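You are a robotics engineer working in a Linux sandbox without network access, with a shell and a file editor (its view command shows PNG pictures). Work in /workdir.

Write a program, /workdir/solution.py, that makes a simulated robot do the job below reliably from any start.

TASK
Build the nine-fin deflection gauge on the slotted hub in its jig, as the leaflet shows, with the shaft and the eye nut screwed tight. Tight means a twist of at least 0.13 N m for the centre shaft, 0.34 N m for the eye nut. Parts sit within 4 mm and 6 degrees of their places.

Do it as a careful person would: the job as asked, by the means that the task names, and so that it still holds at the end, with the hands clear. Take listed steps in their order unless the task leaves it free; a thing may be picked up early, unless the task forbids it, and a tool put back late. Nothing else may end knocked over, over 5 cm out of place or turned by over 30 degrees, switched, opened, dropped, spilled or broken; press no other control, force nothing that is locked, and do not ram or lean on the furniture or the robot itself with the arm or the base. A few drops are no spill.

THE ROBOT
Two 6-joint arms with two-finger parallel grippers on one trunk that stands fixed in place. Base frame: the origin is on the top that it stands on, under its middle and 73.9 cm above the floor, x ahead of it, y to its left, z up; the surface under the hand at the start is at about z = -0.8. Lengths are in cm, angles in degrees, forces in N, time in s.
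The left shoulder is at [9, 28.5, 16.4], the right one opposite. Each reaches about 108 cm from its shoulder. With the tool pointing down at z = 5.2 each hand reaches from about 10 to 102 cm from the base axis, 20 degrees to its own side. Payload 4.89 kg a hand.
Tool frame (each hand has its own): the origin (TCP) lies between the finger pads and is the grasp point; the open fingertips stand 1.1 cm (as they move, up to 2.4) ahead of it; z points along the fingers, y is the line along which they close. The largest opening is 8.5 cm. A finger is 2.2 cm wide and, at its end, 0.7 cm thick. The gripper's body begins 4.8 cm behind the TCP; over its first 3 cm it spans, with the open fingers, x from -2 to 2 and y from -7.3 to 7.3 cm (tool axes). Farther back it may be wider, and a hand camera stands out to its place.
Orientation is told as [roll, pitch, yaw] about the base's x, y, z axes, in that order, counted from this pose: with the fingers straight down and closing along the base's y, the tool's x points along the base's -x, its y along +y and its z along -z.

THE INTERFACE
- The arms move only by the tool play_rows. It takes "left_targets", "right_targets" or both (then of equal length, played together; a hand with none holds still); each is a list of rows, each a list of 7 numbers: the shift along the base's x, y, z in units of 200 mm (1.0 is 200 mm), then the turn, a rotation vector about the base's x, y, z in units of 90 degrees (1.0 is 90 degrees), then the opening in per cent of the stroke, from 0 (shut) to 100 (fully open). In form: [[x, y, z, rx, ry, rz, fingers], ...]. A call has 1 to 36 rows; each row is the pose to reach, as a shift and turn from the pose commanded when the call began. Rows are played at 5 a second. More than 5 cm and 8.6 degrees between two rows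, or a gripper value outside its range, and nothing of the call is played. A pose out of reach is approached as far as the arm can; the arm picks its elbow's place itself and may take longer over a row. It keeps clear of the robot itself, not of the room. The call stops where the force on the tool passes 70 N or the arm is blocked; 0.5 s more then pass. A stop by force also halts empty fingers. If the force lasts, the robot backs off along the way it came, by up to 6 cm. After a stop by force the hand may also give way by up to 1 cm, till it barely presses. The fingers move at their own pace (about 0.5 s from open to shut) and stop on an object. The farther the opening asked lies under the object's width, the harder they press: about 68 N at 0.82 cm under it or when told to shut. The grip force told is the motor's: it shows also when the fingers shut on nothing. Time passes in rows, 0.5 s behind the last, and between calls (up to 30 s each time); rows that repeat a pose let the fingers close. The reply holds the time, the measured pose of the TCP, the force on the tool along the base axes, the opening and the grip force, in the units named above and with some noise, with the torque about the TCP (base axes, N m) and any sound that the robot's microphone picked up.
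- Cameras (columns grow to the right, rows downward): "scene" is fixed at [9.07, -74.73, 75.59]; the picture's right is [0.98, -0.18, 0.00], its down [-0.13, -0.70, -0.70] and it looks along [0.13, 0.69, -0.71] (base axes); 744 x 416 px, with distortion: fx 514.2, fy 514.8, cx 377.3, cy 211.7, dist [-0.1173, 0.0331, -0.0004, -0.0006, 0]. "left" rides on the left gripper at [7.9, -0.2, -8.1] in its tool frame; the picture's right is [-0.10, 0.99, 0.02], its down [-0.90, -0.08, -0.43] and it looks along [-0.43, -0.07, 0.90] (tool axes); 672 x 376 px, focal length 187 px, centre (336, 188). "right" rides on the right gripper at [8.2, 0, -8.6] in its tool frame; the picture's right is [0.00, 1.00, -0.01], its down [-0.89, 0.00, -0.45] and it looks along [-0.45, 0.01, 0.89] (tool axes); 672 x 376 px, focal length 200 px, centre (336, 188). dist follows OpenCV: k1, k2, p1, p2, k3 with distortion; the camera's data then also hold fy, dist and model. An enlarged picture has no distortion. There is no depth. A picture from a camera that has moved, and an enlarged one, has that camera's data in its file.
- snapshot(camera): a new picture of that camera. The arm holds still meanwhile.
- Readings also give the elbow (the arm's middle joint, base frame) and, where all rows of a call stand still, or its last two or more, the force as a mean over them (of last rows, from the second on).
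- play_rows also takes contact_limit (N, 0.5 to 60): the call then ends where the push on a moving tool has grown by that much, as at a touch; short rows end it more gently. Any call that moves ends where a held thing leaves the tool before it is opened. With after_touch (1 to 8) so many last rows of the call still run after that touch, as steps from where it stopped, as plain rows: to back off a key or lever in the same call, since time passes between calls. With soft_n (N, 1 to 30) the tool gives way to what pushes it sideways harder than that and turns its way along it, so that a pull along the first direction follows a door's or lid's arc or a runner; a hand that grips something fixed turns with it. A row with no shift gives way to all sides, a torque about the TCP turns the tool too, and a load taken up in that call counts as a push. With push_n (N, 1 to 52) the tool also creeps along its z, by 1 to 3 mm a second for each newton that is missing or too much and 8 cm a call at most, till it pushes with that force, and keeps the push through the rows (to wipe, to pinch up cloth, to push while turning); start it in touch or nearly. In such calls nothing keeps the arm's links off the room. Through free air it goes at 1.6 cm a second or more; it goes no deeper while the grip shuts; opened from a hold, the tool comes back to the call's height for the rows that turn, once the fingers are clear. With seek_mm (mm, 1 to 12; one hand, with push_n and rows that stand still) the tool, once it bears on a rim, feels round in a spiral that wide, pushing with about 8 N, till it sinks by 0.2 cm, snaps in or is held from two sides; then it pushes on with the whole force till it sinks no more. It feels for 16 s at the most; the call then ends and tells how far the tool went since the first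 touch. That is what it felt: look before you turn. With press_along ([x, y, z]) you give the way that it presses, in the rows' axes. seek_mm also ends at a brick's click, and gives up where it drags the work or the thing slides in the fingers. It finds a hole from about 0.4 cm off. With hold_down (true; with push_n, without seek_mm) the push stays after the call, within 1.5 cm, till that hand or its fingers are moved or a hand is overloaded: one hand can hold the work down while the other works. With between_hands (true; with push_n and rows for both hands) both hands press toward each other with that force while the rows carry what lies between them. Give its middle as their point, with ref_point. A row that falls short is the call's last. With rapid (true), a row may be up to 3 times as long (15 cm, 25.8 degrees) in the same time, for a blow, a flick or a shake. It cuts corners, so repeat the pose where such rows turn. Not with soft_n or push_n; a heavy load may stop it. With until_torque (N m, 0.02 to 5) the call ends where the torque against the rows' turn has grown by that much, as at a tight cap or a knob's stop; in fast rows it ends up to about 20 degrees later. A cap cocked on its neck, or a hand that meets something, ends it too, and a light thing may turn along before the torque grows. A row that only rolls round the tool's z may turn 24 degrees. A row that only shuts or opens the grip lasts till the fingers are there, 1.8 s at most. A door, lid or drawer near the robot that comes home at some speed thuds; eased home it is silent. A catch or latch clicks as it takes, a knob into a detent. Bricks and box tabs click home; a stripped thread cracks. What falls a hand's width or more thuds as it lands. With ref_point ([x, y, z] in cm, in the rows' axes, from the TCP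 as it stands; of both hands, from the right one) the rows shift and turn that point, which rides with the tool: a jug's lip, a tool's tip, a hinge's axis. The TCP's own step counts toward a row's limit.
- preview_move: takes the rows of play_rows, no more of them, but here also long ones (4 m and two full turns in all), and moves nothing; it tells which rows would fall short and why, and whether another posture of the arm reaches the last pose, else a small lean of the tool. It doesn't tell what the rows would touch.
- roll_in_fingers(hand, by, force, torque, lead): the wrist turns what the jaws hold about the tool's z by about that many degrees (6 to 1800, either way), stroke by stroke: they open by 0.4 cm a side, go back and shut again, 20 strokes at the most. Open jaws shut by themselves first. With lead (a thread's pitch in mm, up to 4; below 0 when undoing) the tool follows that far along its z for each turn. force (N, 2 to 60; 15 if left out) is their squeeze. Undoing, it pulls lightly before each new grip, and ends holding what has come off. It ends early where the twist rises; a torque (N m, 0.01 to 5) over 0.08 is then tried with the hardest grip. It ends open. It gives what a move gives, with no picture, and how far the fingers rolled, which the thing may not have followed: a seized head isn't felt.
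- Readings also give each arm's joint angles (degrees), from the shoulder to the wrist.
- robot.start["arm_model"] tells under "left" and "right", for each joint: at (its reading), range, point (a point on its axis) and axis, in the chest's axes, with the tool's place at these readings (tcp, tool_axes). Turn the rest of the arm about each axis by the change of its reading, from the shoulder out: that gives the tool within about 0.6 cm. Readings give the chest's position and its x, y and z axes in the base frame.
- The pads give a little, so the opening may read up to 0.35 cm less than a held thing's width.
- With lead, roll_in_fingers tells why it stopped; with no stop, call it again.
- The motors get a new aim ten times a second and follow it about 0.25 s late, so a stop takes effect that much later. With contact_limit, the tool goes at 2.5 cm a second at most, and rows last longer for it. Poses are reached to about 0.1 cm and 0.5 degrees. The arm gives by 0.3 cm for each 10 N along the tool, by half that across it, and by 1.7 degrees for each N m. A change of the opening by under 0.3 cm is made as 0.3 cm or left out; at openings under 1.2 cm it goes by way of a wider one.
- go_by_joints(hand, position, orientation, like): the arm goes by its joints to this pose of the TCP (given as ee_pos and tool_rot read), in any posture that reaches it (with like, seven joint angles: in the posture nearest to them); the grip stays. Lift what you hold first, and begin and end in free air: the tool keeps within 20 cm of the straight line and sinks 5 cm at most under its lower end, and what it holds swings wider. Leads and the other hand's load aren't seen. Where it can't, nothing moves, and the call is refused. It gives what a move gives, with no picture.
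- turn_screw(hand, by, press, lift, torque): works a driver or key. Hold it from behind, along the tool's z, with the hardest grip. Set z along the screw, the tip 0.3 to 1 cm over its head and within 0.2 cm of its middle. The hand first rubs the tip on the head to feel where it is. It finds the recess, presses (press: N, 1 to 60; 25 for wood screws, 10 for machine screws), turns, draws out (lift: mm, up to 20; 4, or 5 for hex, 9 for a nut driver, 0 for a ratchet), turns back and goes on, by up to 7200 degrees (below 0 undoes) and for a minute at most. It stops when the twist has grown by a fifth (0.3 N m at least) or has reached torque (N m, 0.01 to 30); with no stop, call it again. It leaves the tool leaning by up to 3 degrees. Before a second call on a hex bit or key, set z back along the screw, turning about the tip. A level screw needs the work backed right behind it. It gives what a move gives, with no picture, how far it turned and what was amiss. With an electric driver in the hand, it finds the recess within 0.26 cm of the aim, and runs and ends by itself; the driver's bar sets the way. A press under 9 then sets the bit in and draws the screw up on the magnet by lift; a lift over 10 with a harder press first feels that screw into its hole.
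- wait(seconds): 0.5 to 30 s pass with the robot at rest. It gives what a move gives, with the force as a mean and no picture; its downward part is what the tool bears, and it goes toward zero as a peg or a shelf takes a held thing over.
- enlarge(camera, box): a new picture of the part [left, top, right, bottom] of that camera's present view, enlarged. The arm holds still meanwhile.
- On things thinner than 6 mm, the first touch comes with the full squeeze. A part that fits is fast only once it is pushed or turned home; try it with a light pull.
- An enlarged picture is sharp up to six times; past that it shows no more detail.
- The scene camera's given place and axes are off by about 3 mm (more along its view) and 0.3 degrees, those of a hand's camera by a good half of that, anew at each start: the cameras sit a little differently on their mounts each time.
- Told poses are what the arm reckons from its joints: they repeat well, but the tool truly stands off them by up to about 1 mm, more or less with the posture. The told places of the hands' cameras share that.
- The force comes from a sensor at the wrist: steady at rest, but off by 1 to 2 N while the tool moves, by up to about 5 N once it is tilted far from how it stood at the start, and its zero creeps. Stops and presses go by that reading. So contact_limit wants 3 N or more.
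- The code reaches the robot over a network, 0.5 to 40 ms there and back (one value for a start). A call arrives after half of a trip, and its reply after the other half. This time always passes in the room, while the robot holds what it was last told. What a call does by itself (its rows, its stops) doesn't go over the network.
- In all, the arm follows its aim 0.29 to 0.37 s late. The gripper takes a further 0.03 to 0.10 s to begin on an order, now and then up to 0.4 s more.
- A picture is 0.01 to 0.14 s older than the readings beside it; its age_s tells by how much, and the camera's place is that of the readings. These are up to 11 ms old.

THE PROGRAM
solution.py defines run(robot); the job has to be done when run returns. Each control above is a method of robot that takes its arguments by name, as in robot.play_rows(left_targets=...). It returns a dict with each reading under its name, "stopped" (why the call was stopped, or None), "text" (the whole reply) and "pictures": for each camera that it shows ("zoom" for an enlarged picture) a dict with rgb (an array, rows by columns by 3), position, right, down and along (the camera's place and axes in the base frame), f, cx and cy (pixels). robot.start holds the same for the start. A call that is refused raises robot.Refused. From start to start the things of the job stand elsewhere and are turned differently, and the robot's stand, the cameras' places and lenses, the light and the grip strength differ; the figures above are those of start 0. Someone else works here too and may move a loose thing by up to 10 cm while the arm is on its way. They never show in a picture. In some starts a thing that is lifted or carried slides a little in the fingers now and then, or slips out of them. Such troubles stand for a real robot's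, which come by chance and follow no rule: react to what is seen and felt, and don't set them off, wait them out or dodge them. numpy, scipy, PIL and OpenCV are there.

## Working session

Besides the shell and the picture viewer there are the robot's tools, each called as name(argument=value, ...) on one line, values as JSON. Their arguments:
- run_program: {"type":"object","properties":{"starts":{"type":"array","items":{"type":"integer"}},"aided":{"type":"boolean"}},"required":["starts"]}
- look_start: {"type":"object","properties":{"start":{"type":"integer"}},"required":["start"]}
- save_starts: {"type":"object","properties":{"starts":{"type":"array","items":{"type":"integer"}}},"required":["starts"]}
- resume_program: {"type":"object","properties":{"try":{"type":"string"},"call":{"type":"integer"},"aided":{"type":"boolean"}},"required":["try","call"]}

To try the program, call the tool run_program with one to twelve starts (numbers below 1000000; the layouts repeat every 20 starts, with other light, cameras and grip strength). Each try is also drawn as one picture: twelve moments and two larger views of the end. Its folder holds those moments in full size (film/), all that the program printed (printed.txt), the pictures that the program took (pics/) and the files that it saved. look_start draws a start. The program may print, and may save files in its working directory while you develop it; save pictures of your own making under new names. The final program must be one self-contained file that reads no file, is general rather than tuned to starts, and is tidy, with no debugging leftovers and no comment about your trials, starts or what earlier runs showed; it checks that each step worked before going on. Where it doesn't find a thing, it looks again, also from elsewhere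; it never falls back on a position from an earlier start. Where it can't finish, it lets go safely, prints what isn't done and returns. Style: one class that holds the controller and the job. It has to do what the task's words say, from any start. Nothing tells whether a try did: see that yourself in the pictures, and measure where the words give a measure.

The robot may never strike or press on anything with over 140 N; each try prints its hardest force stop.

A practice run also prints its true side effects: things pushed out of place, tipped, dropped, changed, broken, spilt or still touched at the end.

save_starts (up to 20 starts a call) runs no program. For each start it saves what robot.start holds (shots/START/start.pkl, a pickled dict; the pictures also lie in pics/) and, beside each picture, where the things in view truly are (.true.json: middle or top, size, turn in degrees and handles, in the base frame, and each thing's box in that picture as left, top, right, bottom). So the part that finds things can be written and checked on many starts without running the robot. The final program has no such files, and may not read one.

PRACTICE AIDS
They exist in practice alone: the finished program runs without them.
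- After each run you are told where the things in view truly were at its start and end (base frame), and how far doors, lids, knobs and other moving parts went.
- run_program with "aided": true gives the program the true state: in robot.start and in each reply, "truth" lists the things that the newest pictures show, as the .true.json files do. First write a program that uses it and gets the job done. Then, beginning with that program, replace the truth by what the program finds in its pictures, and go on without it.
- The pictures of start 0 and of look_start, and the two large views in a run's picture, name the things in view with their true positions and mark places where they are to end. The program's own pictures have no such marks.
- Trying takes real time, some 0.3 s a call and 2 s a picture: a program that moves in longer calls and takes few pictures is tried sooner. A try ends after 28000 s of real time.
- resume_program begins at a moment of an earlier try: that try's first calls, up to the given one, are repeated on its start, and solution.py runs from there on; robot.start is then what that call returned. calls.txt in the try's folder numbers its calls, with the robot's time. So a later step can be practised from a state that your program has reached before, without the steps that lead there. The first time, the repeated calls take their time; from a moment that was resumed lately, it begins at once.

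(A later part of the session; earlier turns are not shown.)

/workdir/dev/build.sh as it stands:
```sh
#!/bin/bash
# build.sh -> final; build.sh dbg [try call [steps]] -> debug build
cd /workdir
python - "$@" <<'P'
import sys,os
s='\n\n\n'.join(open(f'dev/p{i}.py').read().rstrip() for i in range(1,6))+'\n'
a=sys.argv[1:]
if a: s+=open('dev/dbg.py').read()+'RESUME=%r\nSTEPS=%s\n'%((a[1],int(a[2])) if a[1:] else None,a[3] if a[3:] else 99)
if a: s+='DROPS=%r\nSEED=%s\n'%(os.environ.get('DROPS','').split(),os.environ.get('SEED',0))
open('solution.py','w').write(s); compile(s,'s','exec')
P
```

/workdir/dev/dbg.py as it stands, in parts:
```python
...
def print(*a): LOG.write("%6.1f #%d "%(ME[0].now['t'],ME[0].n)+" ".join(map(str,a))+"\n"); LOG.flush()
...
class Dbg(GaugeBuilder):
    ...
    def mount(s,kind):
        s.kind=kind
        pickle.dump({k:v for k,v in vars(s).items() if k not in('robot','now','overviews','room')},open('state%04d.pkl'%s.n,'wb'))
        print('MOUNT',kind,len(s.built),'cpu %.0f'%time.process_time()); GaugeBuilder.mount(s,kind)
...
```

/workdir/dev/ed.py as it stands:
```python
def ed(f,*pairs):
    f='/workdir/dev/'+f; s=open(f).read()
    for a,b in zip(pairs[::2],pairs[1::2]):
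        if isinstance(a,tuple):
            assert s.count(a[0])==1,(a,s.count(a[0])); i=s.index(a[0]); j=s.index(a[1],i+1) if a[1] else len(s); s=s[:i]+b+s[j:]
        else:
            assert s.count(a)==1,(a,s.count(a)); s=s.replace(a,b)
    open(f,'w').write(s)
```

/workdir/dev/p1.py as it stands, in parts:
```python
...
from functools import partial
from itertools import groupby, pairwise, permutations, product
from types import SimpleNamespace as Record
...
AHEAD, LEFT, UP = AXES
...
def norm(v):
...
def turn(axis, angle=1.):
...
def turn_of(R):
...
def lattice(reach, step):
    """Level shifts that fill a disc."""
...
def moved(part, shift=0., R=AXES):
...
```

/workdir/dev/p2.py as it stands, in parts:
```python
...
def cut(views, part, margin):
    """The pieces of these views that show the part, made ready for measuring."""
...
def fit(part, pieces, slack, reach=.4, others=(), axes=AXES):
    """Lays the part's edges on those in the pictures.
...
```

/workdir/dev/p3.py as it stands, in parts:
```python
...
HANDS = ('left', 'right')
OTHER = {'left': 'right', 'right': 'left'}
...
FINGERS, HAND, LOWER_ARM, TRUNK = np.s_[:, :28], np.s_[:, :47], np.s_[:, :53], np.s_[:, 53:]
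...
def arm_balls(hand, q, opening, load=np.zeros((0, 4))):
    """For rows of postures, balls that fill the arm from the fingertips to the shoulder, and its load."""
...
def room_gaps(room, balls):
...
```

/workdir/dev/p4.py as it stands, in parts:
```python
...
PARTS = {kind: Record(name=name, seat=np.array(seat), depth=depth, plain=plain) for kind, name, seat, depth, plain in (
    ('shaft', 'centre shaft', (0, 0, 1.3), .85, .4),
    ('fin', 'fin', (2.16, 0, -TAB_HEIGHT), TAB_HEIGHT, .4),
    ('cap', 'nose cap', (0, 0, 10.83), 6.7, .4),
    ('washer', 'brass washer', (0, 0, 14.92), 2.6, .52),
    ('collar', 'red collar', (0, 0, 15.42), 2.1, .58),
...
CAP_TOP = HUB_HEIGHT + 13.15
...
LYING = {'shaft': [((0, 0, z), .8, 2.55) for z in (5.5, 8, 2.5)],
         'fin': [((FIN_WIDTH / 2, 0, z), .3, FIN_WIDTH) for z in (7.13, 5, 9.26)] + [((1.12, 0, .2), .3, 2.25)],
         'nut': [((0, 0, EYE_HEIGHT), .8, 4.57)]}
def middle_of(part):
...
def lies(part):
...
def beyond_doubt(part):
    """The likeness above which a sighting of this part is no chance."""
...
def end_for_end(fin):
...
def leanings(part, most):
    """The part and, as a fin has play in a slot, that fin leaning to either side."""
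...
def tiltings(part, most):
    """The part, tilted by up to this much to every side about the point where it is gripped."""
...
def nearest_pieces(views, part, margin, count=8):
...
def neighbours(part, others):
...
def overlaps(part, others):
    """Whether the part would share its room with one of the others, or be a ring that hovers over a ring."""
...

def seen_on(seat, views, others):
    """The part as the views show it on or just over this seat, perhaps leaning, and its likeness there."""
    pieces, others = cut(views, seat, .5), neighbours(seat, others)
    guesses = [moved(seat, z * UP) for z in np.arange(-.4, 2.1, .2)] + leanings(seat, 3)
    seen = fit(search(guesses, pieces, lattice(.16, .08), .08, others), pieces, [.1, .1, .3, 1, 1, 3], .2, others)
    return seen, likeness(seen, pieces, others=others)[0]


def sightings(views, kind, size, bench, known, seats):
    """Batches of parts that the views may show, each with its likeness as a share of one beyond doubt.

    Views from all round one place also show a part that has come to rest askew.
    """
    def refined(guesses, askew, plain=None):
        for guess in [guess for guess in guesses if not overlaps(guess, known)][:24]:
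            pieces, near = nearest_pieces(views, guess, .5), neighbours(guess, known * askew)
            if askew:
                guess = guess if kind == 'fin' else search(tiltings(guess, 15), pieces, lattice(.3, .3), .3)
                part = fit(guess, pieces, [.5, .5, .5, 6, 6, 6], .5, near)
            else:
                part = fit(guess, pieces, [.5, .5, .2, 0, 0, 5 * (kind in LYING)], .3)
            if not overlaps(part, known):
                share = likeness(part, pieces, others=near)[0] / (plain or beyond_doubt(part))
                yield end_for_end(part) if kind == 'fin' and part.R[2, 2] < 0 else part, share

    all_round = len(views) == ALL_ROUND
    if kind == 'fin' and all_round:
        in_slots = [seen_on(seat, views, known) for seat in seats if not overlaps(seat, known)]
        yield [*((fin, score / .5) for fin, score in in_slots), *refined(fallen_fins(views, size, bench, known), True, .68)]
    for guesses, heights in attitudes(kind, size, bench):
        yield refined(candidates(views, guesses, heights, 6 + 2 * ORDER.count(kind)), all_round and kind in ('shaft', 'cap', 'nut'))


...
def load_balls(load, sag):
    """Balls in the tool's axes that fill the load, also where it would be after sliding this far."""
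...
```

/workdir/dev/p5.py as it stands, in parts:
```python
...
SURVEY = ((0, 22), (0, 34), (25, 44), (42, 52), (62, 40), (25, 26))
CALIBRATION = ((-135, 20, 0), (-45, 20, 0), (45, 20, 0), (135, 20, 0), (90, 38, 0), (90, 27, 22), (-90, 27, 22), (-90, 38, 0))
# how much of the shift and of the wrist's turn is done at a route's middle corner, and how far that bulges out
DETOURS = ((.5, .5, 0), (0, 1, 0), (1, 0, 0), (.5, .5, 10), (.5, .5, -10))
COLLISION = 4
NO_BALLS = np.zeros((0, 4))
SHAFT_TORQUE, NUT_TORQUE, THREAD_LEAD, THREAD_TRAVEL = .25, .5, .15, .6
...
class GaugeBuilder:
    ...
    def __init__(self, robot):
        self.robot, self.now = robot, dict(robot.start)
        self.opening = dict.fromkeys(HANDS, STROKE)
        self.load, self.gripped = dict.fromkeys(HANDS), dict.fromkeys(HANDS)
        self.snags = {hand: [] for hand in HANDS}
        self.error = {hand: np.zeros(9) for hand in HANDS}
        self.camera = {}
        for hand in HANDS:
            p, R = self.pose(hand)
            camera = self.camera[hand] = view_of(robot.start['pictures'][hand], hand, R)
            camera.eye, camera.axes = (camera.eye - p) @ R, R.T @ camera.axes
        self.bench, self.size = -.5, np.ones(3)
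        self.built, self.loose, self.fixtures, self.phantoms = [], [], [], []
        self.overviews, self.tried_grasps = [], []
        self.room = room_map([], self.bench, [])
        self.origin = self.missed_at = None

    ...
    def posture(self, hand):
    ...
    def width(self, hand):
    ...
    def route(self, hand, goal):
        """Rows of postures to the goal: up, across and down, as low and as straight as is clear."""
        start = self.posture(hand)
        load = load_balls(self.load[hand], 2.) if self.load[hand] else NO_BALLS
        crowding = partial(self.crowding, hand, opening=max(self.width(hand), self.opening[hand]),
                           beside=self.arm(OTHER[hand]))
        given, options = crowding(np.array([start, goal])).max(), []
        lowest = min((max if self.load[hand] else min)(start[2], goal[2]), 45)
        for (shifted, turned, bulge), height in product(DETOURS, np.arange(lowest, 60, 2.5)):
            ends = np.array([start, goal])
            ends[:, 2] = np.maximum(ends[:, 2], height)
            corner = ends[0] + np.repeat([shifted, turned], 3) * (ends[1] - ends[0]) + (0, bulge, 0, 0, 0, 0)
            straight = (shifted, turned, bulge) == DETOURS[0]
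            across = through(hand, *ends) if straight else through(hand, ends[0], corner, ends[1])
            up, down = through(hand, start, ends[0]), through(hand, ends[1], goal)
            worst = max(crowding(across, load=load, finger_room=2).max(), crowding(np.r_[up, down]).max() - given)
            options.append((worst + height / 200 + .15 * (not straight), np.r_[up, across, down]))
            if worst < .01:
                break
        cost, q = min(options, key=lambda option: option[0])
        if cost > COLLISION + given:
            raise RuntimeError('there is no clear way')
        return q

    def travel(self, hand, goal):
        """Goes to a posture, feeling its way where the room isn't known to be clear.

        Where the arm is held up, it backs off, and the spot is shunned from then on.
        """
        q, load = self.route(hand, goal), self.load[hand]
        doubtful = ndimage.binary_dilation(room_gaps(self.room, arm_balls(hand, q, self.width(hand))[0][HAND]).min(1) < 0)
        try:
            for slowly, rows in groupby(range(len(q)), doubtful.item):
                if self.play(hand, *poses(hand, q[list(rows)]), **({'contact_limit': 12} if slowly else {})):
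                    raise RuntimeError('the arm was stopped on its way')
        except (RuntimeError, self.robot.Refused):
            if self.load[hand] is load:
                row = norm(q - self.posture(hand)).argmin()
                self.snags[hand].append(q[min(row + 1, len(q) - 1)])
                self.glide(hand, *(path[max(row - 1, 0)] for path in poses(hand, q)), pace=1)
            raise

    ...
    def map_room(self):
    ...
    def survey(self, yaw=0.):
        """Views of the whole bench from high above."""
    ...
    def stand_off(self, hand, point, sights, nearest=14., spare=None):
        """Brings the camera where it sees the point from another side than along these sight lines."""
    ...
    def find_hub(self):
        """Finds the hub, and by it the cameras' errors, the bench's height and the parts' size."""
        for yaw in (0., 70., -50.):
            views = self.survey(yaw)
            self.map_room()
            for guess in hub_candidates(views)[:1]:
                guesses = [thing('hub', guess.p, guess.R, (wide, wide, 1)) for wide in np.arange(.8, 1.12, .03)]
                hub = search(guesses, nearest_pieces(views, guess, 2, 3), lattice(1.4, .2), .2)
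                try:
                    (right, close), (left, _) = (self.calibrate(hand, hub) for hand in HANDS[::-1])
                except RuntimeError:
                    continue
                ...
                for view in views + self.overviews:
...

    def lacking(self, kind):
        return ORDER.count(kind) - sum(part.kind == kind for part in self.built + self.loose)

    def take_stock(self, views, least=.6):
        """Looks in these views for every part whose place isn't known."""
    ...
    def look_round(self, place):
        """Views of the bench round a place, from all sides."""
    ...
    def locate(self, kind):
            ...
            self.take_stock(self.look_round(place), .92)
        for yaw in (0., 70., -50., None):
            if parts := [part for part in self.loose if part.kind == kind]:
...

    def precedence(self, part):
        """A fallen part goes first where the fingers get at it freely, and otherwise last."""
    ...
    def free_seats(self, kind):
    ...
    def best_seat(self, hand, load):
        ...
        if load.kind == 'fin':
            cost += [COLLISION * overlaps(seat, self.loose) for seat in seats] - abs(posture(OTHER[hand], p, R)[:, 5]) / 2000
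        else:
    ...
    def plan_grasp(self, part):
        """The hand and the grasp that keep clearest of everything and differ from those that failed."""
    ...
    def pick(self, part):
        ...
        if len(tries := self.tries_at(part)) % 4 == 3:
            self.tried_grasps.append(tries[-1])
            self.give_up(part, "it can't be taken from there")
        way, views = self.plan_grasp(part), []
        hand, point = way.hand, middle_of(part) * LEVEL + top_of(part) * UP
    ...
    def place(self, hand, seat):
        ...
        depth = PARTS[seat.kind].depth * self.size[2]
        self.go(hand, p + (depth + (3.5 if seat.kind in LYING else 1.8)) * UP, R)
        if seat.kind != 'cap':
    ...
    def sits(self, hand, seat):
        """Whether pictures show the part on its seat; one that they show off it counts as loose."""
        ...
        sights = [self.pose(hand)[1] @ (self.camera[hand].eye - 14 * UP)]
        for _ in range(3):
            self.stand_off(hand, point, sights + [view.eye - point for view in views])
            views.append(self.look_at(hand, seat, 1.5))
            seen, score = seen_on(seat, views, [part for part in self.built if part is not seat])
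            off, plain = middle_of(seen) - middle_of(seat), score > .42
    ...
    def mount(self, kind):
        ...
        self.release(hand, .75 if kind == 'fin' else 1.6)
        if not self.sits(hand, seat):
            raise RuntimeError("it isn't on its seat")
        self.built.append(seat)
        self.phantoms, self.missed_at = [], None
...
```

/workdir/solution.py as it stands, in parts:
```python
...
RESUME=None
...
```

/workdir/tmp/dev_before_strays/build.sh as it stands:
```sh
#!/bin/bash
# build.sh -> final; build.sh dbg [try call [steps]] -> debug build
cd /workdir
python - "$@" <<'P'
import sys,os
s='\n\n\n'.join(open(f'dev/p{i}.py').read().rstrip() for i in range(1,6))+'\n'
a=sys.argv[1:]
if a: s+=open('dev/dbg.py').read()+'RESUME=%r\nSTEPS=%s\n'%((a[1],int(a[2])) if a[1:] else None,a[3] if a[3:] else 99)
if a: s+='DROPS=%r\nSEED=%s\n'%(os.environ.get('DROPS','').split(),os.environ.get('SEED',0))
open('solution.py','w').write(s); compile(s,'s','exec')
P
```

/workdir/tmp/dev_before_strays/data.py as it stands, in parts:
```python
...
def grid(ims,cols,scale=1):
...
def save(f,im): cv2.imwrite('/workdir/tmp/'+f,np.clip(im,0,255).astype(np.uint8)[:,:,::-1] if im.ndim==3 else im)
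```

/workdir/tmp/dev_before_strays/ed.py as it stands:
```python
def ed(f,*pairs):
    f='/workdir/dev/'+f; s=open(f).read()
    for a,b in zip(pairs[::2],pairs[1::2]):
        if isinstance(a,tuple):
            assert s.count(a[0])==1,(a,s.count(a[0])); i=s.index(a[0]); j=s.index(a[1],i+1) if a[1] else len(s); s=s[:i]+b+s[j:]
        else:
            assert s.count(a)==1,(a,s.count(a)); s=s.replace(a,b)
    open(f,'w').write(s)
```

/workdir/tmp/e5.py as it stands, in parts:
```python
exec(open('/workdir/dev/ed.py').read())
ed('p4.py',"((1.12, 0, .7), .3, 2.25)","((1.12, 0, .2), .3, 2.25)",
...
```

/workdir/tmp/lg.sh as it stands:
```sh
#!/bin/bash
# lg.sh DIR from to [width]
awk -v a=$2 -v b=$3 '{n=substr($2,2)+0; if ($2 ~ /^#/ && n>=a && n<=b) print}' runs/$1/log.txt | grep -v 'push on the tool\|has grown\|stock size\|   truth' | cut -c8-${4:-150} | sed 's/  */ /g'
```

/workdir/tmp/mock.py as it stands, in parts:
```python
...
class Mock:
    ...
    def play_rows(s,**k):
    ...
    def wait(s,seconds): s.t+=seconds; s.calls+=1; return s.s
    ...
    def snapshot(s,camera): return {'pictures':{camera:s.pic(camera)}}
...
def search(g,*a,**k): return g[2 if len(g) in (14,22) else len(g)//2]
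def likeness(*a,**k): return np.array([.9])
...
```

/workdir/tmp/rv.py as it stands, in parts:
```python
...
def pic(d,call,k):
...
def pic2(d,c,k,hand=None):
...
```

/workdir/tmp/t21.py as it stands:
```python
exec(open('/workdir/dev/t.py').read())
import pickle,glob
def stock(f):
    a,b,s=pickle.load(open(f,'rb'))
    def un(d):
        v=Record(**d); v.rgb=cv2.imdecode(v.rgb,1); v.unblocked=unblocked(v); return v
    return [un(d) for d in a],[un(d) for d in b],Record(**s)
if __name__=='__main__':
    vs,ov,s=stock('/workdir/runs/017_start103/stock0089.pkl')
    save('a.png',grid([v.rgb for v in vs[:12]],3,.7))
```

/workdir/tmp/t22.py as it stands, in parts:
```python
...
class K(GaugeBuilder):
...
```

View /workdir/tmp/a.png

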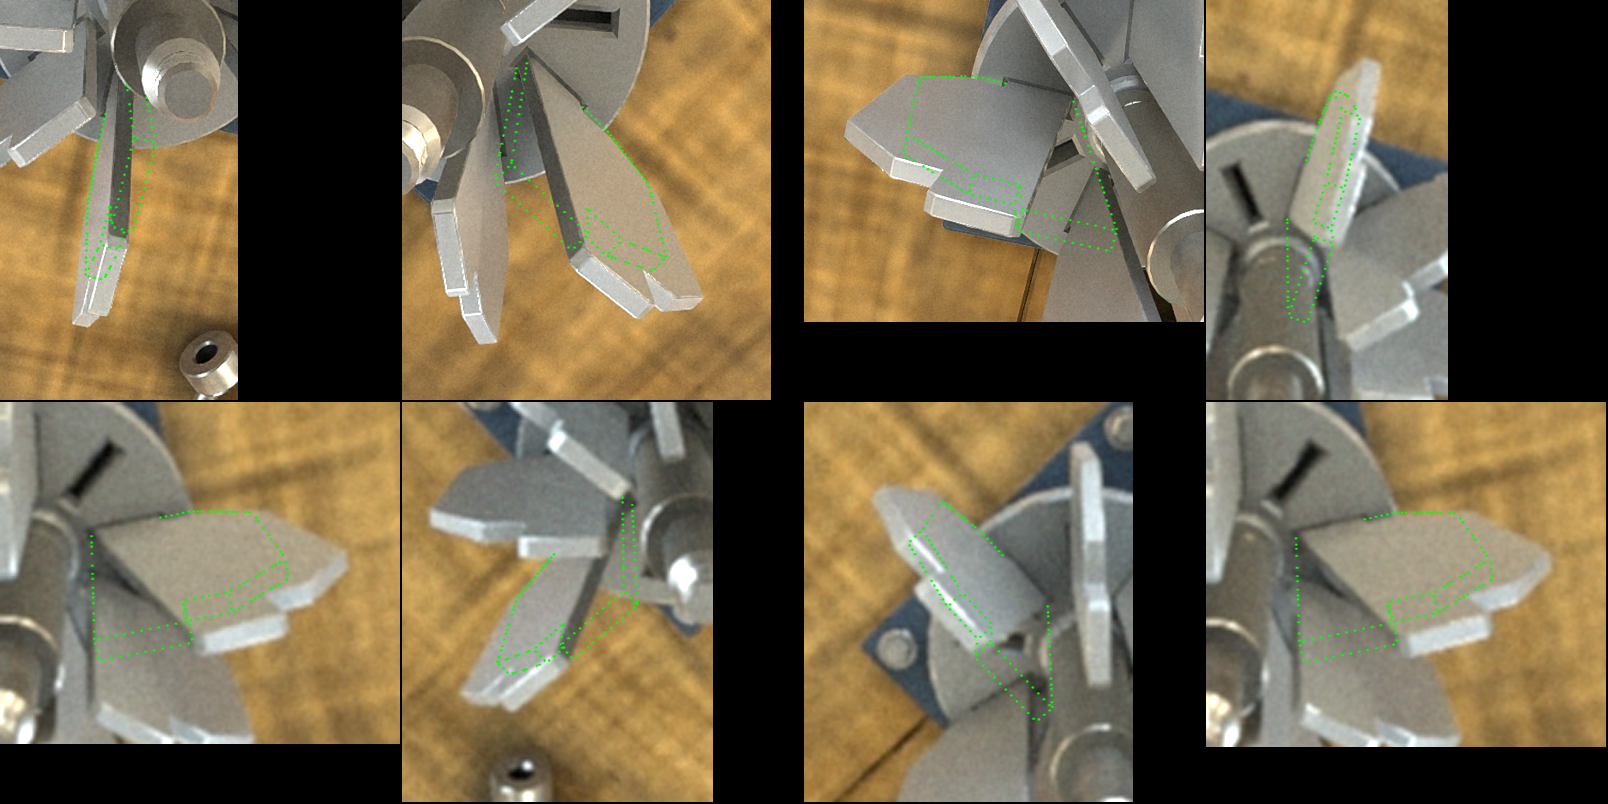

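```bash
cd /workdir && export OMP_NUM_THREADS=1; python - <<'E'
__name__='x'; exec(open('/workdir/tmp/rv.py').read())
d='028_start170'
L=open(f'runs/{d}/log.txt').read().split('\n'); cs=[int(re.search(r'#(\d+)',l)[1]) for l in L if 'realign' in l]; print(cs)
ims=[pic(d,c,None).rgb for c in cs[-2:]]
save('a.png',grid(ims,2,1.2))
E
python - <<'E'
import re,glob,os
# all insertions with a rim probe
for d in sorted(glob.glob('/workdir/runs/02[5-8]*')):
    kind=None; seq=[]; plan=''
    for l in open(d+'/log.txt'):
        if m:=re.search(r'MOUNT (\w+)',l): kind=m[1]; seq=[]
        if 'plan ' in l: plan=l.split('[')[1].split(']')[0].split()[3:5]
        if m:=re.search(r'shut .*\] ([\d.]+)',l): seq=[]; g=m[1]
        if m:=re.search(r'lower short ([-\d.]+)',l): seq.append(float(m[1]))
        if (m:=re.search(r'sits (True|False)',l)) and len(seq)>1: print(os.path.basename(d),kind,plan,g,seq[:9],m[1]); seq=[]
E
```

```text
[108, 159, 179, 200, 220, 240, 261, 280, 300]
025_start141 fin ['0.', '0.'] 88.2 [1.28, -0.15] True
025_start142 shaft ['0.', '0.'] 44.3 [0.28, 0.29] True
025_start144 fin ['0.', '0.'] 57.5 [3.08, 3.09] True
025_start154 fin ['0.', '0.'] 58.6 [0.58, 0.58] True
026_start161 shaft ['0.', '0.'] 44.7 [2.31, 3.2, 2.32, 2.32] True
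026_start161 fin ['0.', '0.'] 42.1 [0.77, 0.85] True
026_start161 fin ['0.', '0.'] 42.0 [0.91, 0.91] True
026_start163 fin ['0.', '0.'] 76.3 [0.34, 0.24] True
026_start165 washer ['15.', '-13.'] 81.0 [0.88, -0.15] True
026_start166 fin ['2.', '0.'] 83.2 [1.16, 1.16] True
026_start166 fin ['1.', '0.'] 82.6 [0.57, 0.57] True
026_start175 nut ['-6.', '-29.'] 80.1 [0.32, 0.31] True
026_start177 fin ['0.', '0.'] 73.0 [0.25, 0.25] True
026_start177 fin ['0.', '0.'] 73.5 [0.96, 1.01] True
026_start177 fin ['0.', '0.'] 73.5 [0.32, 0.33] True
027_start162 shaft ['0.', '0.'] 44.2 [0.39, 0.39] True
027_start162 nut ['0.', '-0.'] 43.4 [0.44, 0.94, 0.44, 0.44] True
027_start174 fin ['0.', '0.'] 27.6 [0.58, 0.52] True
027_start176 shaft ['-6.', '-8.'] 38.5 [0.34, 0.34] True
027_start176 fin ['0.', '0.'] 36.3 [1.78, 3.7, 1.8, 1.8] True
027_start176 fin ['0.', '0.'] 35.5 [2.46, 4.38, 2.45, 2.45] True
027_start176 fin ['9.', '-5.'] 35.8 [0.36, 0.3] True
027_start178 cap ['0.', '0.'] 90.9 [2.76, -0.14] True
027_start178 washer ['0.', '0.'] 90.8 [0.83, -0.01] True
028_start170 fin ['10.', '3.'] 33.6 [3.32, 4.46, 3.33, 3.33] False
028_start400 fin ['0.', '0.'] 54.3 [1.07, 1.07] True
028_start400 fin ['0.', '0.'] 53.8 [0.64, 0.64] True
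028_start401 fin ['0.', '0.'] 79.8 [0.34, 0.34] True
028_start401 fin ['0.', '0.'] 80.5 [0.45, 0.45] True
028_start402 fin ['0.', '0.'] 82.7 [0.53, 0.52] True
028_start402 nut ['-9.', '4.'] 85.0 [0.27, 0.26] True
028_start403 shaft ['0.', '0.'] 84.6 [3.71, 4.54, 3.7, 3.7] True
028_start403 fin ['0.', '0.'] 82.4 [2.13, 3.89, 2.05, 2.04] True
028_start404 nut ['1.', '10.'] 68.1 [0.25, 0.25] True
028_start405 fin ['0.', '0.'] 35.4 [0.47, 0.53] True
028_start408 fin ['0.', '0.'] 31.7 [0.34, 0.34] True
028_start409 fin ['0.', '0.'] 83.7 [2.2, 2.4, 0.6, 0.6] True
```

View /workdir/tmp/a.png

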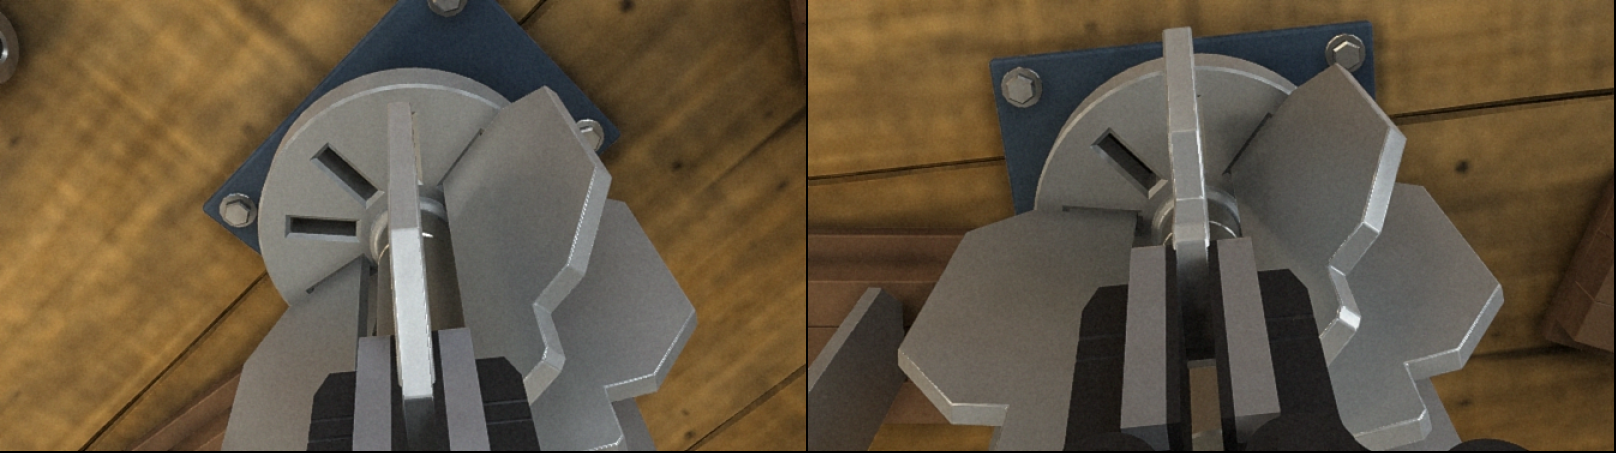

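```bash
cd /workdir && export OMP_NUM_THREADS=1; python - <<'E'
exec(open('/workdir/dev/ed.py').read())
ed('p4.py',('def seen_on(','def sightings('),'''def cocked(seat):
    """The ways in which a part may jam askew on the way into its seat."""
    if seat.kind != 'fin':
        return tiltings(moved(seat, .6 * UP), 9)
    return [moved(seat, np.interp(tilt, (5, 9, 18), (0, .95, 1.65)) * UP, turn(seat.R[:, 1], tilt)) for tilt in np.arange(-4., 19)]


def seen_on(seat, views, others, askew=False):
    """The part as the views show it on or just over this seat, and its likeness there."""
    pieces, others = cut(views, seat, .5 + 2 * askew), neighbours(seat, others)
    guesses = [moved(seat, z * UP) for z in np.arange(-.4, 2.1, .2)] + leanings(seat, 3) + askew * cocked(seat)
    start = search(guesses, pieces, lattice(.16, .08), .08, others)
    seen = fit(start, pieces, np.array([.1, .1, .3, 1, 1, 3]) * (1 + askew), .2 * (1 + askew), others)
    return seen, likeness(seen, pieces, others=others)[0]


''',"seen_on(seat, views, known) for","seen_on(seat, views, known, askew=True) for")
ed('p5.py','''        for _ in range(3):
            self.stand_off(hand, point, sights + [view.eye - point for view in views])''','''        for askew in (False, False, True):
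            self.stand_off(hand, point, sights + [view.eye - point for view in views])''',
"[part for part in self.built if part is not seat])","[part for part in self.built if part is not seat], askew)",
"load_balls(self.load[hand], 2.)","load_balls(self.load[hand], SAG)",
"(3.5 if seat.kind in LYING else 1.8)","1.8 + SAG * (seat.kind in LYING)",
"COLLISION = 4\n","COLLISION, SAG = 4, 3\n",
('''        """Goes to a posture, feeling''','''        try:
            for slowly'''),'''        """Goes to a posture, feeling its way where the room isn't known to be clear or a missing part may be.

        Where the arm is held up, it backs off, and the spot is shunned from then on.
        """
        q, load = self.route(hand, goal), self.load[hand]
        arm, carried = arm_balls(hand, q, self.width(hand), load_balls(load, SAG) if load else NO_BALLS)
        low = np.concatenate([arm[HAND], carried], 1)[..., 2].min(1) < self.bench + CAP_TOP * self.size[2] + 4
        doubtful = ndimage.binary_dilation((room_gaps(self.room, arm[HAND]).min(1) < 0) | low & any(map(self.lacking, PARTS)))
''',
('''        for yaw in (0., 70., -50., None):''','''    def precedence'''),'''        for yaw in SURVEY_YAWS:
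            if not self.loose_ones(kind):
                self.take_stock(self.survey(yaw), .92)
                self.map_room()
            if not self.loose_ones(kind):
                self.take_stock(self.look_round(self.built[0].p), .8)

''',
'''            self.tried_grasps.append(tries[-1])
''','''            self.tried_grasps.append(tries[-1])
            self.missed_at = part.p
''')
E
grep -n "def locate" -A18 dev/p5.py
```

```text
321:    def locate(self, kind):
322-        """The part of this kind to take next; looks again, and from elsewhere, if none is known."""
323-        if self.missed_at is not None:
324-            place, self.missed_at = self.missed_at, None
325-            self.take_stock(self.look_round(place), .92)
326-        for yaw in SURVEY_YAWS:
327-            if not self.loose_ones(kind):
328-                self.take_stock(self.survey(yaw), .92)
329-                self.map_room()
330-            if not self.loose_ones(kind):
331-                self.take_stock(self.look_round(self.built[0].p), .8)
332-
333-    def precedence(self, part):
334-        """A fallen part goes first where the fingers get at it freely, and otherwise last."""
335-        tries = len(self.tries_at(part))
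336-        if part.kind == 'fin' and not upright(part):
337-            tries += -1.5 if any(way.crowding < 1.3 for way in self.grasps_in_reach(part)) else 5
338-        return tries, norm(part.p - self.built[0].p)
339-
```

```bash
cd /workdir && export OMP_NUM_THREADS=1; python - <<'E'
exec(open('/workdir/dev/ed.py').read())
ed('p5.py',('    def locate(self','    def precedence'),'''    def search_further(self):
        """Looks for the missing parts in another way each time: over the whole bench, or round the gauge."""
        if (yaw := next(self.searches)) is None:
            self.take_stock(self.look_round(self.built[0].p), .8)
        else:
            self.take_stock(self.survey(yaw))
            self.map_room()

    def locate(self, kind):
        """The part of this kind to take next; looks again, and from elsewhere, if none is known."""
        if self.missed_at is not None:
            place, self.missed_at = self.missed_at, None
            self.take_stock(self.look_round(place), .92)
        searched = 0
        while not (parts := [part for part in self.loose if part.kind == kind]):
            if searched > len(SURVEY_YAWS):
                raise LookupError(f'no {PARTS[kind].name} is to be seen within reach')
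            self.search_further()
            searched += 1
        return min(parts, key=self.precedence)

''',"        for yaw in (0., 70., -50.):","        for yaw in SURVEY_YAWS:",
"CALIBRATION = (","SURVEY_YAWS = (0., 70., -50.)\nCALIBRATION = (",
"        self.overviews, self.tried_grasps = [], []\n","        self.overviews, self.tried_grasps, self.missed_seats = [], [], []\n        self.searches = cycle((SURVEY_YAWS[0], None, *SURVEY_YAWS[1:]))\n",
"sum(part.kind == kind for part in self.built + self.loose)","sum(part.kind == kind for part in (*self.built, *self.loose, *self.load.values()) if part)",
"[COLLISION * overlaps(seat, self.loose) for seat in seats] - abs(posture(OTHER[hand], p, R)[:, 5]) / 2000",
"[COLLISION * overlaps(seat, self.loose) + overlaps(seat, self.missed_seats) for seat in seats]\n            cost -= abs(posture(OTHER[hand], p, R)[:, 5]) / 2000",
'''        if not self.sits(hand, seat):
            raise RuntimeError("it isn't on''','''        if not self.sits(hand, seat):
            self.missed_seats.append(seat)
            raise RuntimeError("it isn't on''',
"""        doubtful = ndimage.binary_dilation((room_gaps(self.room, arm[HAND]).min(1) < 0) | low & any(map(self.lacking, PARTS)))
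""","""        rising = np.diff(q[:, 2], append=0) > .01
        doubtful = (room_gaps(self.room, arm[HAND]).min(1) < 0) | (low & ~rising & any(map(self.lacking, PARTS)))
""","groupby(range(len(q)), doubtful.item)","groupby(range(len(q)), ndimage.binary_dilation(doubtful).item)")
ed('p1.py',"import groupby,","import cycle, groupby,")
E
python - <<'E'
__name__='x'; exec(open('/workdir/tmp/rv.py').read())
d='028_start170'; k=K(d,329); seat=min(k.free_seats('fin'),key=lambda s:norm(middle_of(s)-(36,-4,10)))
vs=[pic2(d,c,k,'left') for c in (323,325,328)]; t0=time.time(); p,sc=seen_on(seat,vs,k.built,True); print(sc,(p.p-seat.p)@seat.R,turn_of(seat.R.T@p.R),time.time()-t0)
vs,ov,s=stock(f'runs/{d}/stock0341.pkl'); t0=time.time()
for p,sh in sorted(next(sightings(vs,'fin',s.size,s.bench,s.built+s.loose,k.free_seats('fin'))),key=lambda r:-r[1])[:6]: print(round(sh,2),middle_of(p),np.degrees(np.arccos(p.R[2,2])))
print(time.time()-t0)
k.loose.append(p0:=seen_on(seat,vs,k.built,True)[0]); k.missed_seats=[]; w=k.plan_grasp(p0); print(w.hand,w.cost,posture(w.hand,w.p,w.R),k.precedence(p0))
E
```

```text
0.6987415070229388 [-0.119 -0.004  1.001] [0.363 9.59  0.008] 0.7275838851928711
1.21 [34.822 -4.236 11.005] 9.401289700064769
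0.89 [34.827 -4.233 10.978] 9.471682631003072
0.82 [ 64.353 -11.177   0.967] 86.90690502222571
0.79 [ 64.27  -11.573   1.25 ] 89.87460859403966
0.78 [63.955 -9.839  1.064] 89.90247218306976
0.77 [ 63.006 -10.52    2.712] 86.21235158247514
9.300393342971802
right 0.21863548333684552 [ 39.331  42.233  16.693  -8.041  -4.888 -27.807] (-1.5, np.float64(2.2206759511875998))
```

```bash
cd /workdir && export OMP_NUM_THREADS=1; python - <<'E'
exec(open('/workdir/dev/ed.py').read())
ed('p4.py',"askew, plain=None):","askew, plain=0.):","(plain or beyond_doubt(part))","max(plain, beyond_doubt(part))","True, .68)]","True, .55)]")
E
cat > tmp/t57.py <<'E'
__name__='x'; exec(open('/workdir/tmp/rv.py').read())
C=[]
for d in sorted(glob.glob('/workdir/runs/02[6-9]*')):
    kind=None
    for l in open(d+'/log.txt'):
        if m:=re.search(r'MOUNT (\w+)',l): kind=m[1]
        if (m:=re.search(r'#(\d+)    truth (\[.*)',l)) and kind=='fin': C.append((d,int(m[1])))
for d,n in C[int(sys.argv[1])::2]:
    vs,ov,s=stock(f'{d}/stock{n:04d}.pkl'); R=sorted(next(sightings(vs,'fin',s.size,s.bench,s.built+s.loose,[])),key=lambda r:-r[1])
    if not R: continue
    up=[sh for p,sh in R if not lies(p) and norm(middle_of(p)-middle_of(R[0][0]))>4]
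    print(d[-12:-9]+d[-3:],n,'%.2f t%.0f'%(R[0][1],np.degrees(np.arccos(R[0][0].R[2,2]))),'up %.2f;'%max(up+[0]),end=' ',flush=True)
E
(python tmp/t57.py 0 > tmp/o0.txt 2>&1 &  python tmp/t57.py 1 > tmp/o1.txt 2>&1; wait); cat tmp/o0.txt tmp/o1.txt
```

```text
026160 147 0.61 t27 up 0.57; 026160 229 0.96 t0 up 0.48; 026161 362 1.18 t5 up 0.69; 026163 205 1.28 t88 up 0.65; 026165 149 0.93 t0 up 0.53; 026166 185 1.31 t87 up 0.77; 026166 330 0.98 t4 up 0.67; 026168 204 1.28 t90 up 0.56; 026171 150 1.04 t0 up 0.56; 026171 217 1.30 t88 up 0.69; 026175 160 1.26 t90 up 0.72; 026175 283 1.30 t87 up 0.62; 026175 490 1.32 t90 up 0.71; 026177 189 1.32 t90 up 0.55; 026177 289 1.30 t90 up 0.50; 027162 258 0.60 t27 up 0.58; 027170 191 1.18 t0 up 0.39; 027176 268 0.61 t37 up 0.49; 027178 316 1.21 t89 up 0.56; 028170 341 0.89 t9 up 0.30; 028170 532 0.58 t89 up 0.43; 026160 169 1.26 t79 up 0.70; 026161 240 1.31 t90 up 0.77; 026163 150 1.30 t80 up 0.50; 026163 257 1.30 t88 up 0.73; 026165 172 1.18 t0 up 0.52; 026166 308 0.91 t3 up 0.52; 026166 353 1.34 t90 up 0.85; 026168 278 1.21 t80 up 0.62; 026171 173 1.31 t89 up 0.68; 026173 204 1.24 t87 up 0.55; 026175 196 1.32 t90 up 1.04; 026175 345 1.22 t79 up 0.62; 026177 159 1.34 t90 up 0.69; 026177 244 1.30 t90 up 0.60; 026177 328 1.29 t90 up 0.59; 027164 233 1.27 t90 up 0.67; 027174 199 1.27 t89 up 0.66; 027176 357 1.18 t89 up 0.55; 028170 149 0.82 t75 up 0.51; 028170 456 0.61 t88 up 0.60; 028170 608 0.54 t24 up 0.32; 
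```

```bash
cd /workdir && cat dev/ed.py; grep -n "plain" dev/p4.py; grep -n "def beyond_doubt" -A3 dev/p4.py
```

```text
def ed(f,*pairs):
    f='/workdir/dev/'+f; s=open(f).read()
    for a,b in zip(pairs[::2],pairs[1::2]):
        if isinstance(a,tuple):
            assert s.count(a[0])==1,(a,s.count(a[0])); i=s.index(a[0]); j=s.index(a[1],i+1) if a[1] else len(s); s=s[:i]+b+s[j:]
        else:
            assert s.count(a)==1,(a,s.count(a)); s=s.replace(a,b)
    open(f,'w').write(s)
4:PARTS = {kind: Record(name=name, seat=np.array(seat), depth=depth, plain=plain) for kind, name, seat, depth, plain in (
50:    return PARTS[part.kind].plain + lies(part) * {'fin': .28, 'shaft': .12}.get(part.kind, 0)
136:    def refined(guesses, askew, plain=0.):
145:                share = likeness(part, pieces, others=near)[0] / max(plain, beyond_doubt(part))
48:def beyond_doubt(part):
49-    """The likeness above which a sighting of this part is no chance."""
50-    return PARTS[part.kind].plain + lies(part) * {'fin': .28, 'shaft': .12}.get(part.kind, 0)
51-
```

```bash
cd /workdir && export OMP_NUM_THREADS=1; sed -n 146,156p dev/p4.py; python - <<'E'
__name__='x'; exec(open('/workdir/tmp/rv.py').read())
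vs,ov,s=stock('runs/028_start170/stock0341.pkl'); R=sorted(next(sightings(vs,'fin',s.size,s.bench,s.built+s.loose,[])),key=lambda r:-r[1]); p,sh=R[0]; print(sh,likeness(p,nearest_pieces(vs,p,.5),others=neighbours(p,s.built+s.loose)),lies(p))
E
```

```text
                yield end_for_end(part) if kind == 'fin' and part.R[2, 2] < 0 else part, share

    all_round = len(views) == ALL_ROUND
    if kind == 'fin' and all_round:
        in_slots = [seen_on(seat, views, known, askew=True) for seat in seats if not overlaps(seat, known)]
        yield [*((fin, score / .5) for fin, score in in_slots), *refined(fallen_fins(views, size, bench, known), True, .55)]
    for guesses, heights in attitudes(kind, size, bench):
        yield refined(candidates(views, guesses, heights, 6 + 2 * ORDER.count(kind)), all_round and kind in ('shaft', 'cap', 'nut'))


def likeliest(batches, count, phantoms, least):
0.8871404663855288 [0.611] False
```

```bash
cd /workdir && export OMP_NUM_THREADS=1; python - <<'E'
__name__='x'; exec(open('/workdir/tmp/rv.py').read())
print(sightings.__code__.co_filename, sightings.__code__.co_consts[-6:])
vs,ov,s=stock('runs/028_start170/stock0341.pkl'); R=sorted(next(sightings(vs,'fin',s.size,s.bench,s.built+s.loose,[])),key=lambda r:-r[1])
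for p,sh in R[:4]: print(sh,likeness(p,nearest_pieces(vs,p,.5),others=neighbours(p,s.built+s.loose)),lies(p),beyond_doubt(p))
E
```

```text
/workdir/dev/p4.py (0.55, 6, 2, ('shaft', 'cap', 'nut'), None, (0.0,))
0.8871404663855288 [0.611] False 0.4
0.8239833966268013 [0.56] True 0.68
0.7891018924554228 [0.535] True 0.68
0.7834736808032626 [0.533] True 0.68
```

```bash
cd /workdir && export OMP_NUM_THREADS=1; python - <<'E'
exec(open('/workdir/dev/ed.py').read())
ed('p4.py',"""            if not overlaps(part, known):
                share = likeness(part, pieces, others=near)[0] / max(plain, beyond_doubt(part))
                yield end_for_end(part) if kind == 'fin' and part.R[2, 2] < 0 else part, share
""","""            if kind == 'fin' and part.R[2, 2] < 0:
                part = end_for_end(part)
            if not overlaps(part, known):
                yield part, likeness(part, pieces, others=near)[0] / max(plain, beyond_doubt(part))
""","True, .55)]","True, .6)]")
ed('dbg.py',"('robot','now','overviews','room')","('robot','now','overviews','room','searches')")
E
(python tmp/t57.py 0 > tmp/o0.txt 2>&1 &  python tmp/t57.py 1 > tmp/o1.txt 2>&1; wait); cat tmp/o0.txt tmp/o1.txt | tr ';' '\n' | awk '$NF>0.75' | tr '\n' ';'; python tmp/mock.py 100 | uniq -c; dev/build.sh dbg 028_start170 290 3
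```

```text
 026175 160 1.26 t90 up 0.82; 026175 490 1.31 t90 up 0.80; 026160 169 1.26 t79 up 0.79; 026166 353 1.34 t90 up 0.97; 026171 173 1.31 t89 up 0.77; 026175 196 1.32 t90 up 0.96; 026177 159 1.33 t90 up 0.77;     10 eye nut: it doesn't come tight
      1 Stopped: the eye nut failed 10 times. Not fitted: 1 eye nut
      1 100 sim 3024 1748 103 cpu 11
```

resume_program(try="028_start170", call=290)

```text
start 170: the program crashed; ended at 664 s after 0 calls; force stops 0; side effects: none; picture: runs/029_start170/film.png
truly, at the start (base frame, cm): gauge fin middle [45.3, 32.7, 6.9], turned 168.0 degrees; gauge fin middle [44.4, 28.6, 6.9], turned 168.0 degrees; gauge fin middle [43.6, 24.5, 6.9], turned 168.0 degrees; gauge fin middle [42.7, 20.4, 6.9], turned 168.0 degrees; gauge fin middle [41.8, 16.3, 6.9], turned 168.0 degrees; gauge fin middle [47.0, -14.2, 6.9], turned -175.0 degrees; gauge fin middle [47.4, -18.4, 6.9], turned -175.0 degrees; gauge fin middle [47.7, -22.6, 6.9], turned -175.0 degrees; gauge fin middle [48.1, -26.7, 6.9], turned -175.0 degrees; nose cap middle [20.2, 16.0, 1.1], turned -53.0 degrees; brass washer middle [53.1, -2.5, -0.7], turned 158.0 degrees; red collar middle [58.6, -8.5, -0.5], turned -170.0 degrees; centre shaft middle [27.6, -27.1, 8.5], turned -5.0 degrees; eye nut middle [26.0, -15.1, 0.1], turned -32.0 degrees; oil can middle [56.3, 53.7, 8.9], turned 65.0 degrees; fin holder middle [49.0, -20.3, 0.4], turned -85.0 degrees
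truly, at the end (base frame, cm): gauge fin middle [45.3, 32.7, 6.9], turned 168.0 degrees; gauge fin middle [36.4, -1.0, 10.5], turned 151.0 degrees; gauge fin middle [38.8, 1.1, 10.5], turned 111.0 degrees; gauge fin middle [41.9, 1.1, 10.5], turned 71.0 degrees; gauge fin middle [44.4, -0.8, 10.5], turned 31.0 degrees; gauge fin middle [47.0, -14.1, 6.9], turned -177.0 degrees; gauge fin middle [43.5, -6.7, 10.5], turned -48.0 degrees; gauge fin middle [45.0, -3.9, 10.5], turned -9.0 degrees; gauge fin middle [40.6, -7.9, 10.5], turned -88.0 degrees; nose cap middle [20.2, 16.0, 1.1], turned -53.0 degrees; brass washer middle [53.1, -2.5, -0.7], turned 158.0 degrees; red collar middle [58.6, -8.5, -0.5], turned -170.0 degrees; centre shaft middle [40.5, -3.2, 14.3], turned 155.0 degrees; eye nut middle [26.0, -15.1, 0.1], turned -32.0 degrees; slotted hub middle [40.5, -3.2, 3.8], turned -79.0 degrees; fin holder middle [49.0, -20.3, 0.4], turned -85.0 degrees
Traceback (most recent call last):
  File "solution.py", line 1927, in run
    b=ME[0]=Dbg(robot)
            ~~~^^^^^^^
  File "solution.py", line 1114, in __init__
    camera = self.camera[hand] = view_of(robot.start['pictures'][hand], hand, R)
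                                         ~~~~~~~~~~~~~~~~~~~~~~~^^^^^^
KeyError: 'left'
```

```bash
cd /workdir && python - <<'E'
exec(open('/workdir/dev/ed.py').read())
ed('dbg.py',"    b=ME[0]=Dbg(robot)\n","""    if RESUME and robot.start['t']>1: robot.start={**robot.start,**robot.wait(seconds=.5),'pictures':{h:robot.snapshot(camera=h)['pictures'][h] for h in HANDS}}
    b=ME[0]=Dbg(robot)
""")
E
dev/build.sh dbg 028_start170 329
```

```text
(no output)
```

resume_program(try="028_start170", call=329)

```text
start 170: the program ran to its end; ended at 1233 s after 266 calls; force stops 0; side effects: none; picture: runs/030_start170/film.png
truly, at the start (base frame, cm): gauge fin middle [45.3, 32.7, 6.9], turned 168.0 degrees; gauge fin middle [44.4, 28.6, 6.9], turned 168.0 degrees; gauge fin middle [43.6, 24.5, 6.9], turned 168.0 degrees; gauge fin middle [42.7, 20.4, 6.9], turned 168.0 degrees; gauge fin middle [41.8, 16.3, 6.9], turned 168.0 degrees; gauge fin middle [47.0, -14.2, 6.9], turned -175.0 degrees; gauge fin middle [47.4, -18.4, 6.9], turned -175.0 degrees; gauge fin middle [47.7, -22.6, 6.9], turned -175.0 degrees; gauge fin middle [48.1, -26.7, 6.9], turned -175.0 degrees; nose cap middle [20.2, 16.0, 1.1], turned -53.0 degrees; brass washer middle [53.1, -2.5, -0.7], turned 158.0 degrees; red collar middle [58.6, -8.5, -0.5], turned -170.0 degrees; centre shaft middle [27.6, -27.1, 8.5], turned -5.0 degrees; eye nut middle [26.0, -15.1, 0.1], turned -32.0 degrees; oil can middle [56.3, 53.7, 8.9], turned 65.0 degrees; fin holder middle [49.0, -20.3, 0.4], turned -85.0 degrees
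truly, at the end (base frame, cm): gauge fin middle [37.5, -6.7, 10.5], turned -130.0 degrees; gauge fin middle [36.5, -0.8, 10.5], turned 149.0 degrees; gauge fin middle [38.9, 1.1, 10.5], turned 110.0 degrees; gauge fin middle [42.1, 1.1, 10.5], turned 70.0 degrees; gauge fin middle [44.5, -0.8, 10.5], turned 30.0 degrees; gauge fin middle [36.0, -4.0, 10.5], turned -170.0 degrees; gauge fin middle [43.5, -6.8, 10.5], turned -50.0 degrees; gauge fin middle [45.1, -4.0, 10.5], turned -10.0 degrees; gauge fin middle [40.5, -7.8, 10.5], turned -90.0 degrees; nose cap middle [40.5, -3.2, 18.0], turned -63.0 degrees; brass washer middle [40.5, -3.2, 20.2], turned -171.0 degrees; red collar middle [40.5, -3.2, 20.9], turned 179.0 degrees; centre shaft middle [40.5, -3.2, 14.3], turned 154.0 degrees; eye nut middle [40.5, -3.2, 24.3], turned -16.0 degrees; slotted hub middle [40.5, -3.2, 3.8], turned -80.0 degrees
```

```bash
cd /workdir && tmp/lg.sh 030_start170 0 45 150; grep -E "washer|: " runs/030_start170/log.txt | cut -c1-150 | head; grep "washer" runs/028_start170/log.txt | head -2; dev/build.sh dbg; cat > tmp/tr.sh <<'E'
#!/bin/bash
# tr.sh RUN : troubles in each try
for d in runs/$1_*; do f=$d/log.txt; [ -f $f ] || f=$d/printed.txt; echo "${d##*start}: $(grep -E '^( *[0-9.]+ #[0-9]+ )?(centre shaft|fin|nose cap|brass washer|red collar|eye nut|letting go|first look|Stopped):|passed its limit|Traceback' $f | sed -E 's/^ *[0-9.]+ //; s/ +> play_rows.*passed its/ /' | cut -c1-70 | tr '\n' ';' | cut -c1-600)"; done
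E
chmod +x tmp/tr.sh; tmp/tr.sh 028 | tail -10
```

```text
 884.3 #398 MOUNT washer 12 cpu 14
 887.3 #400   measure 0.48 washer at [53.02 -2.47 -0.78] tilt 0.0 yaw 0
 891.4 #402   measure 0.43 washer at [53.04 -2.49 -0.75] tilt 0.0 yaw 0
 905.7 #413    moved [ 0.02  0.01 -0.  ] q [-35.  53.  27.  -3. -10. -73.] held washer at [40.43 -3.21 24.56] tilt 0.2 yaw 31
 920.5 #422   sits 0.64 washer at [40.42 -3.13 19.94] tilt 0.4 yaw 31
1202.7 #564    > play_rows ['stopped in row 8 (left hand): the torque grew by the amount asked; the commanded pose is now the measured one']
 107.3 #97  detect washer 1 -> 1 best left 0.64
 107.3 #97     0.81 washer at [52.9  -2.48 -0.55] tilt 0.0 yaw 0
400: 
401: #336 brass washer: it isn't where it seemed to be;
402: #321 nose cap: it isn't where it seemed to be;
403: 
404: 
405: #371 red collar: it isn't where it seemed to be;
406: 
407: 
408: 
409: 
```

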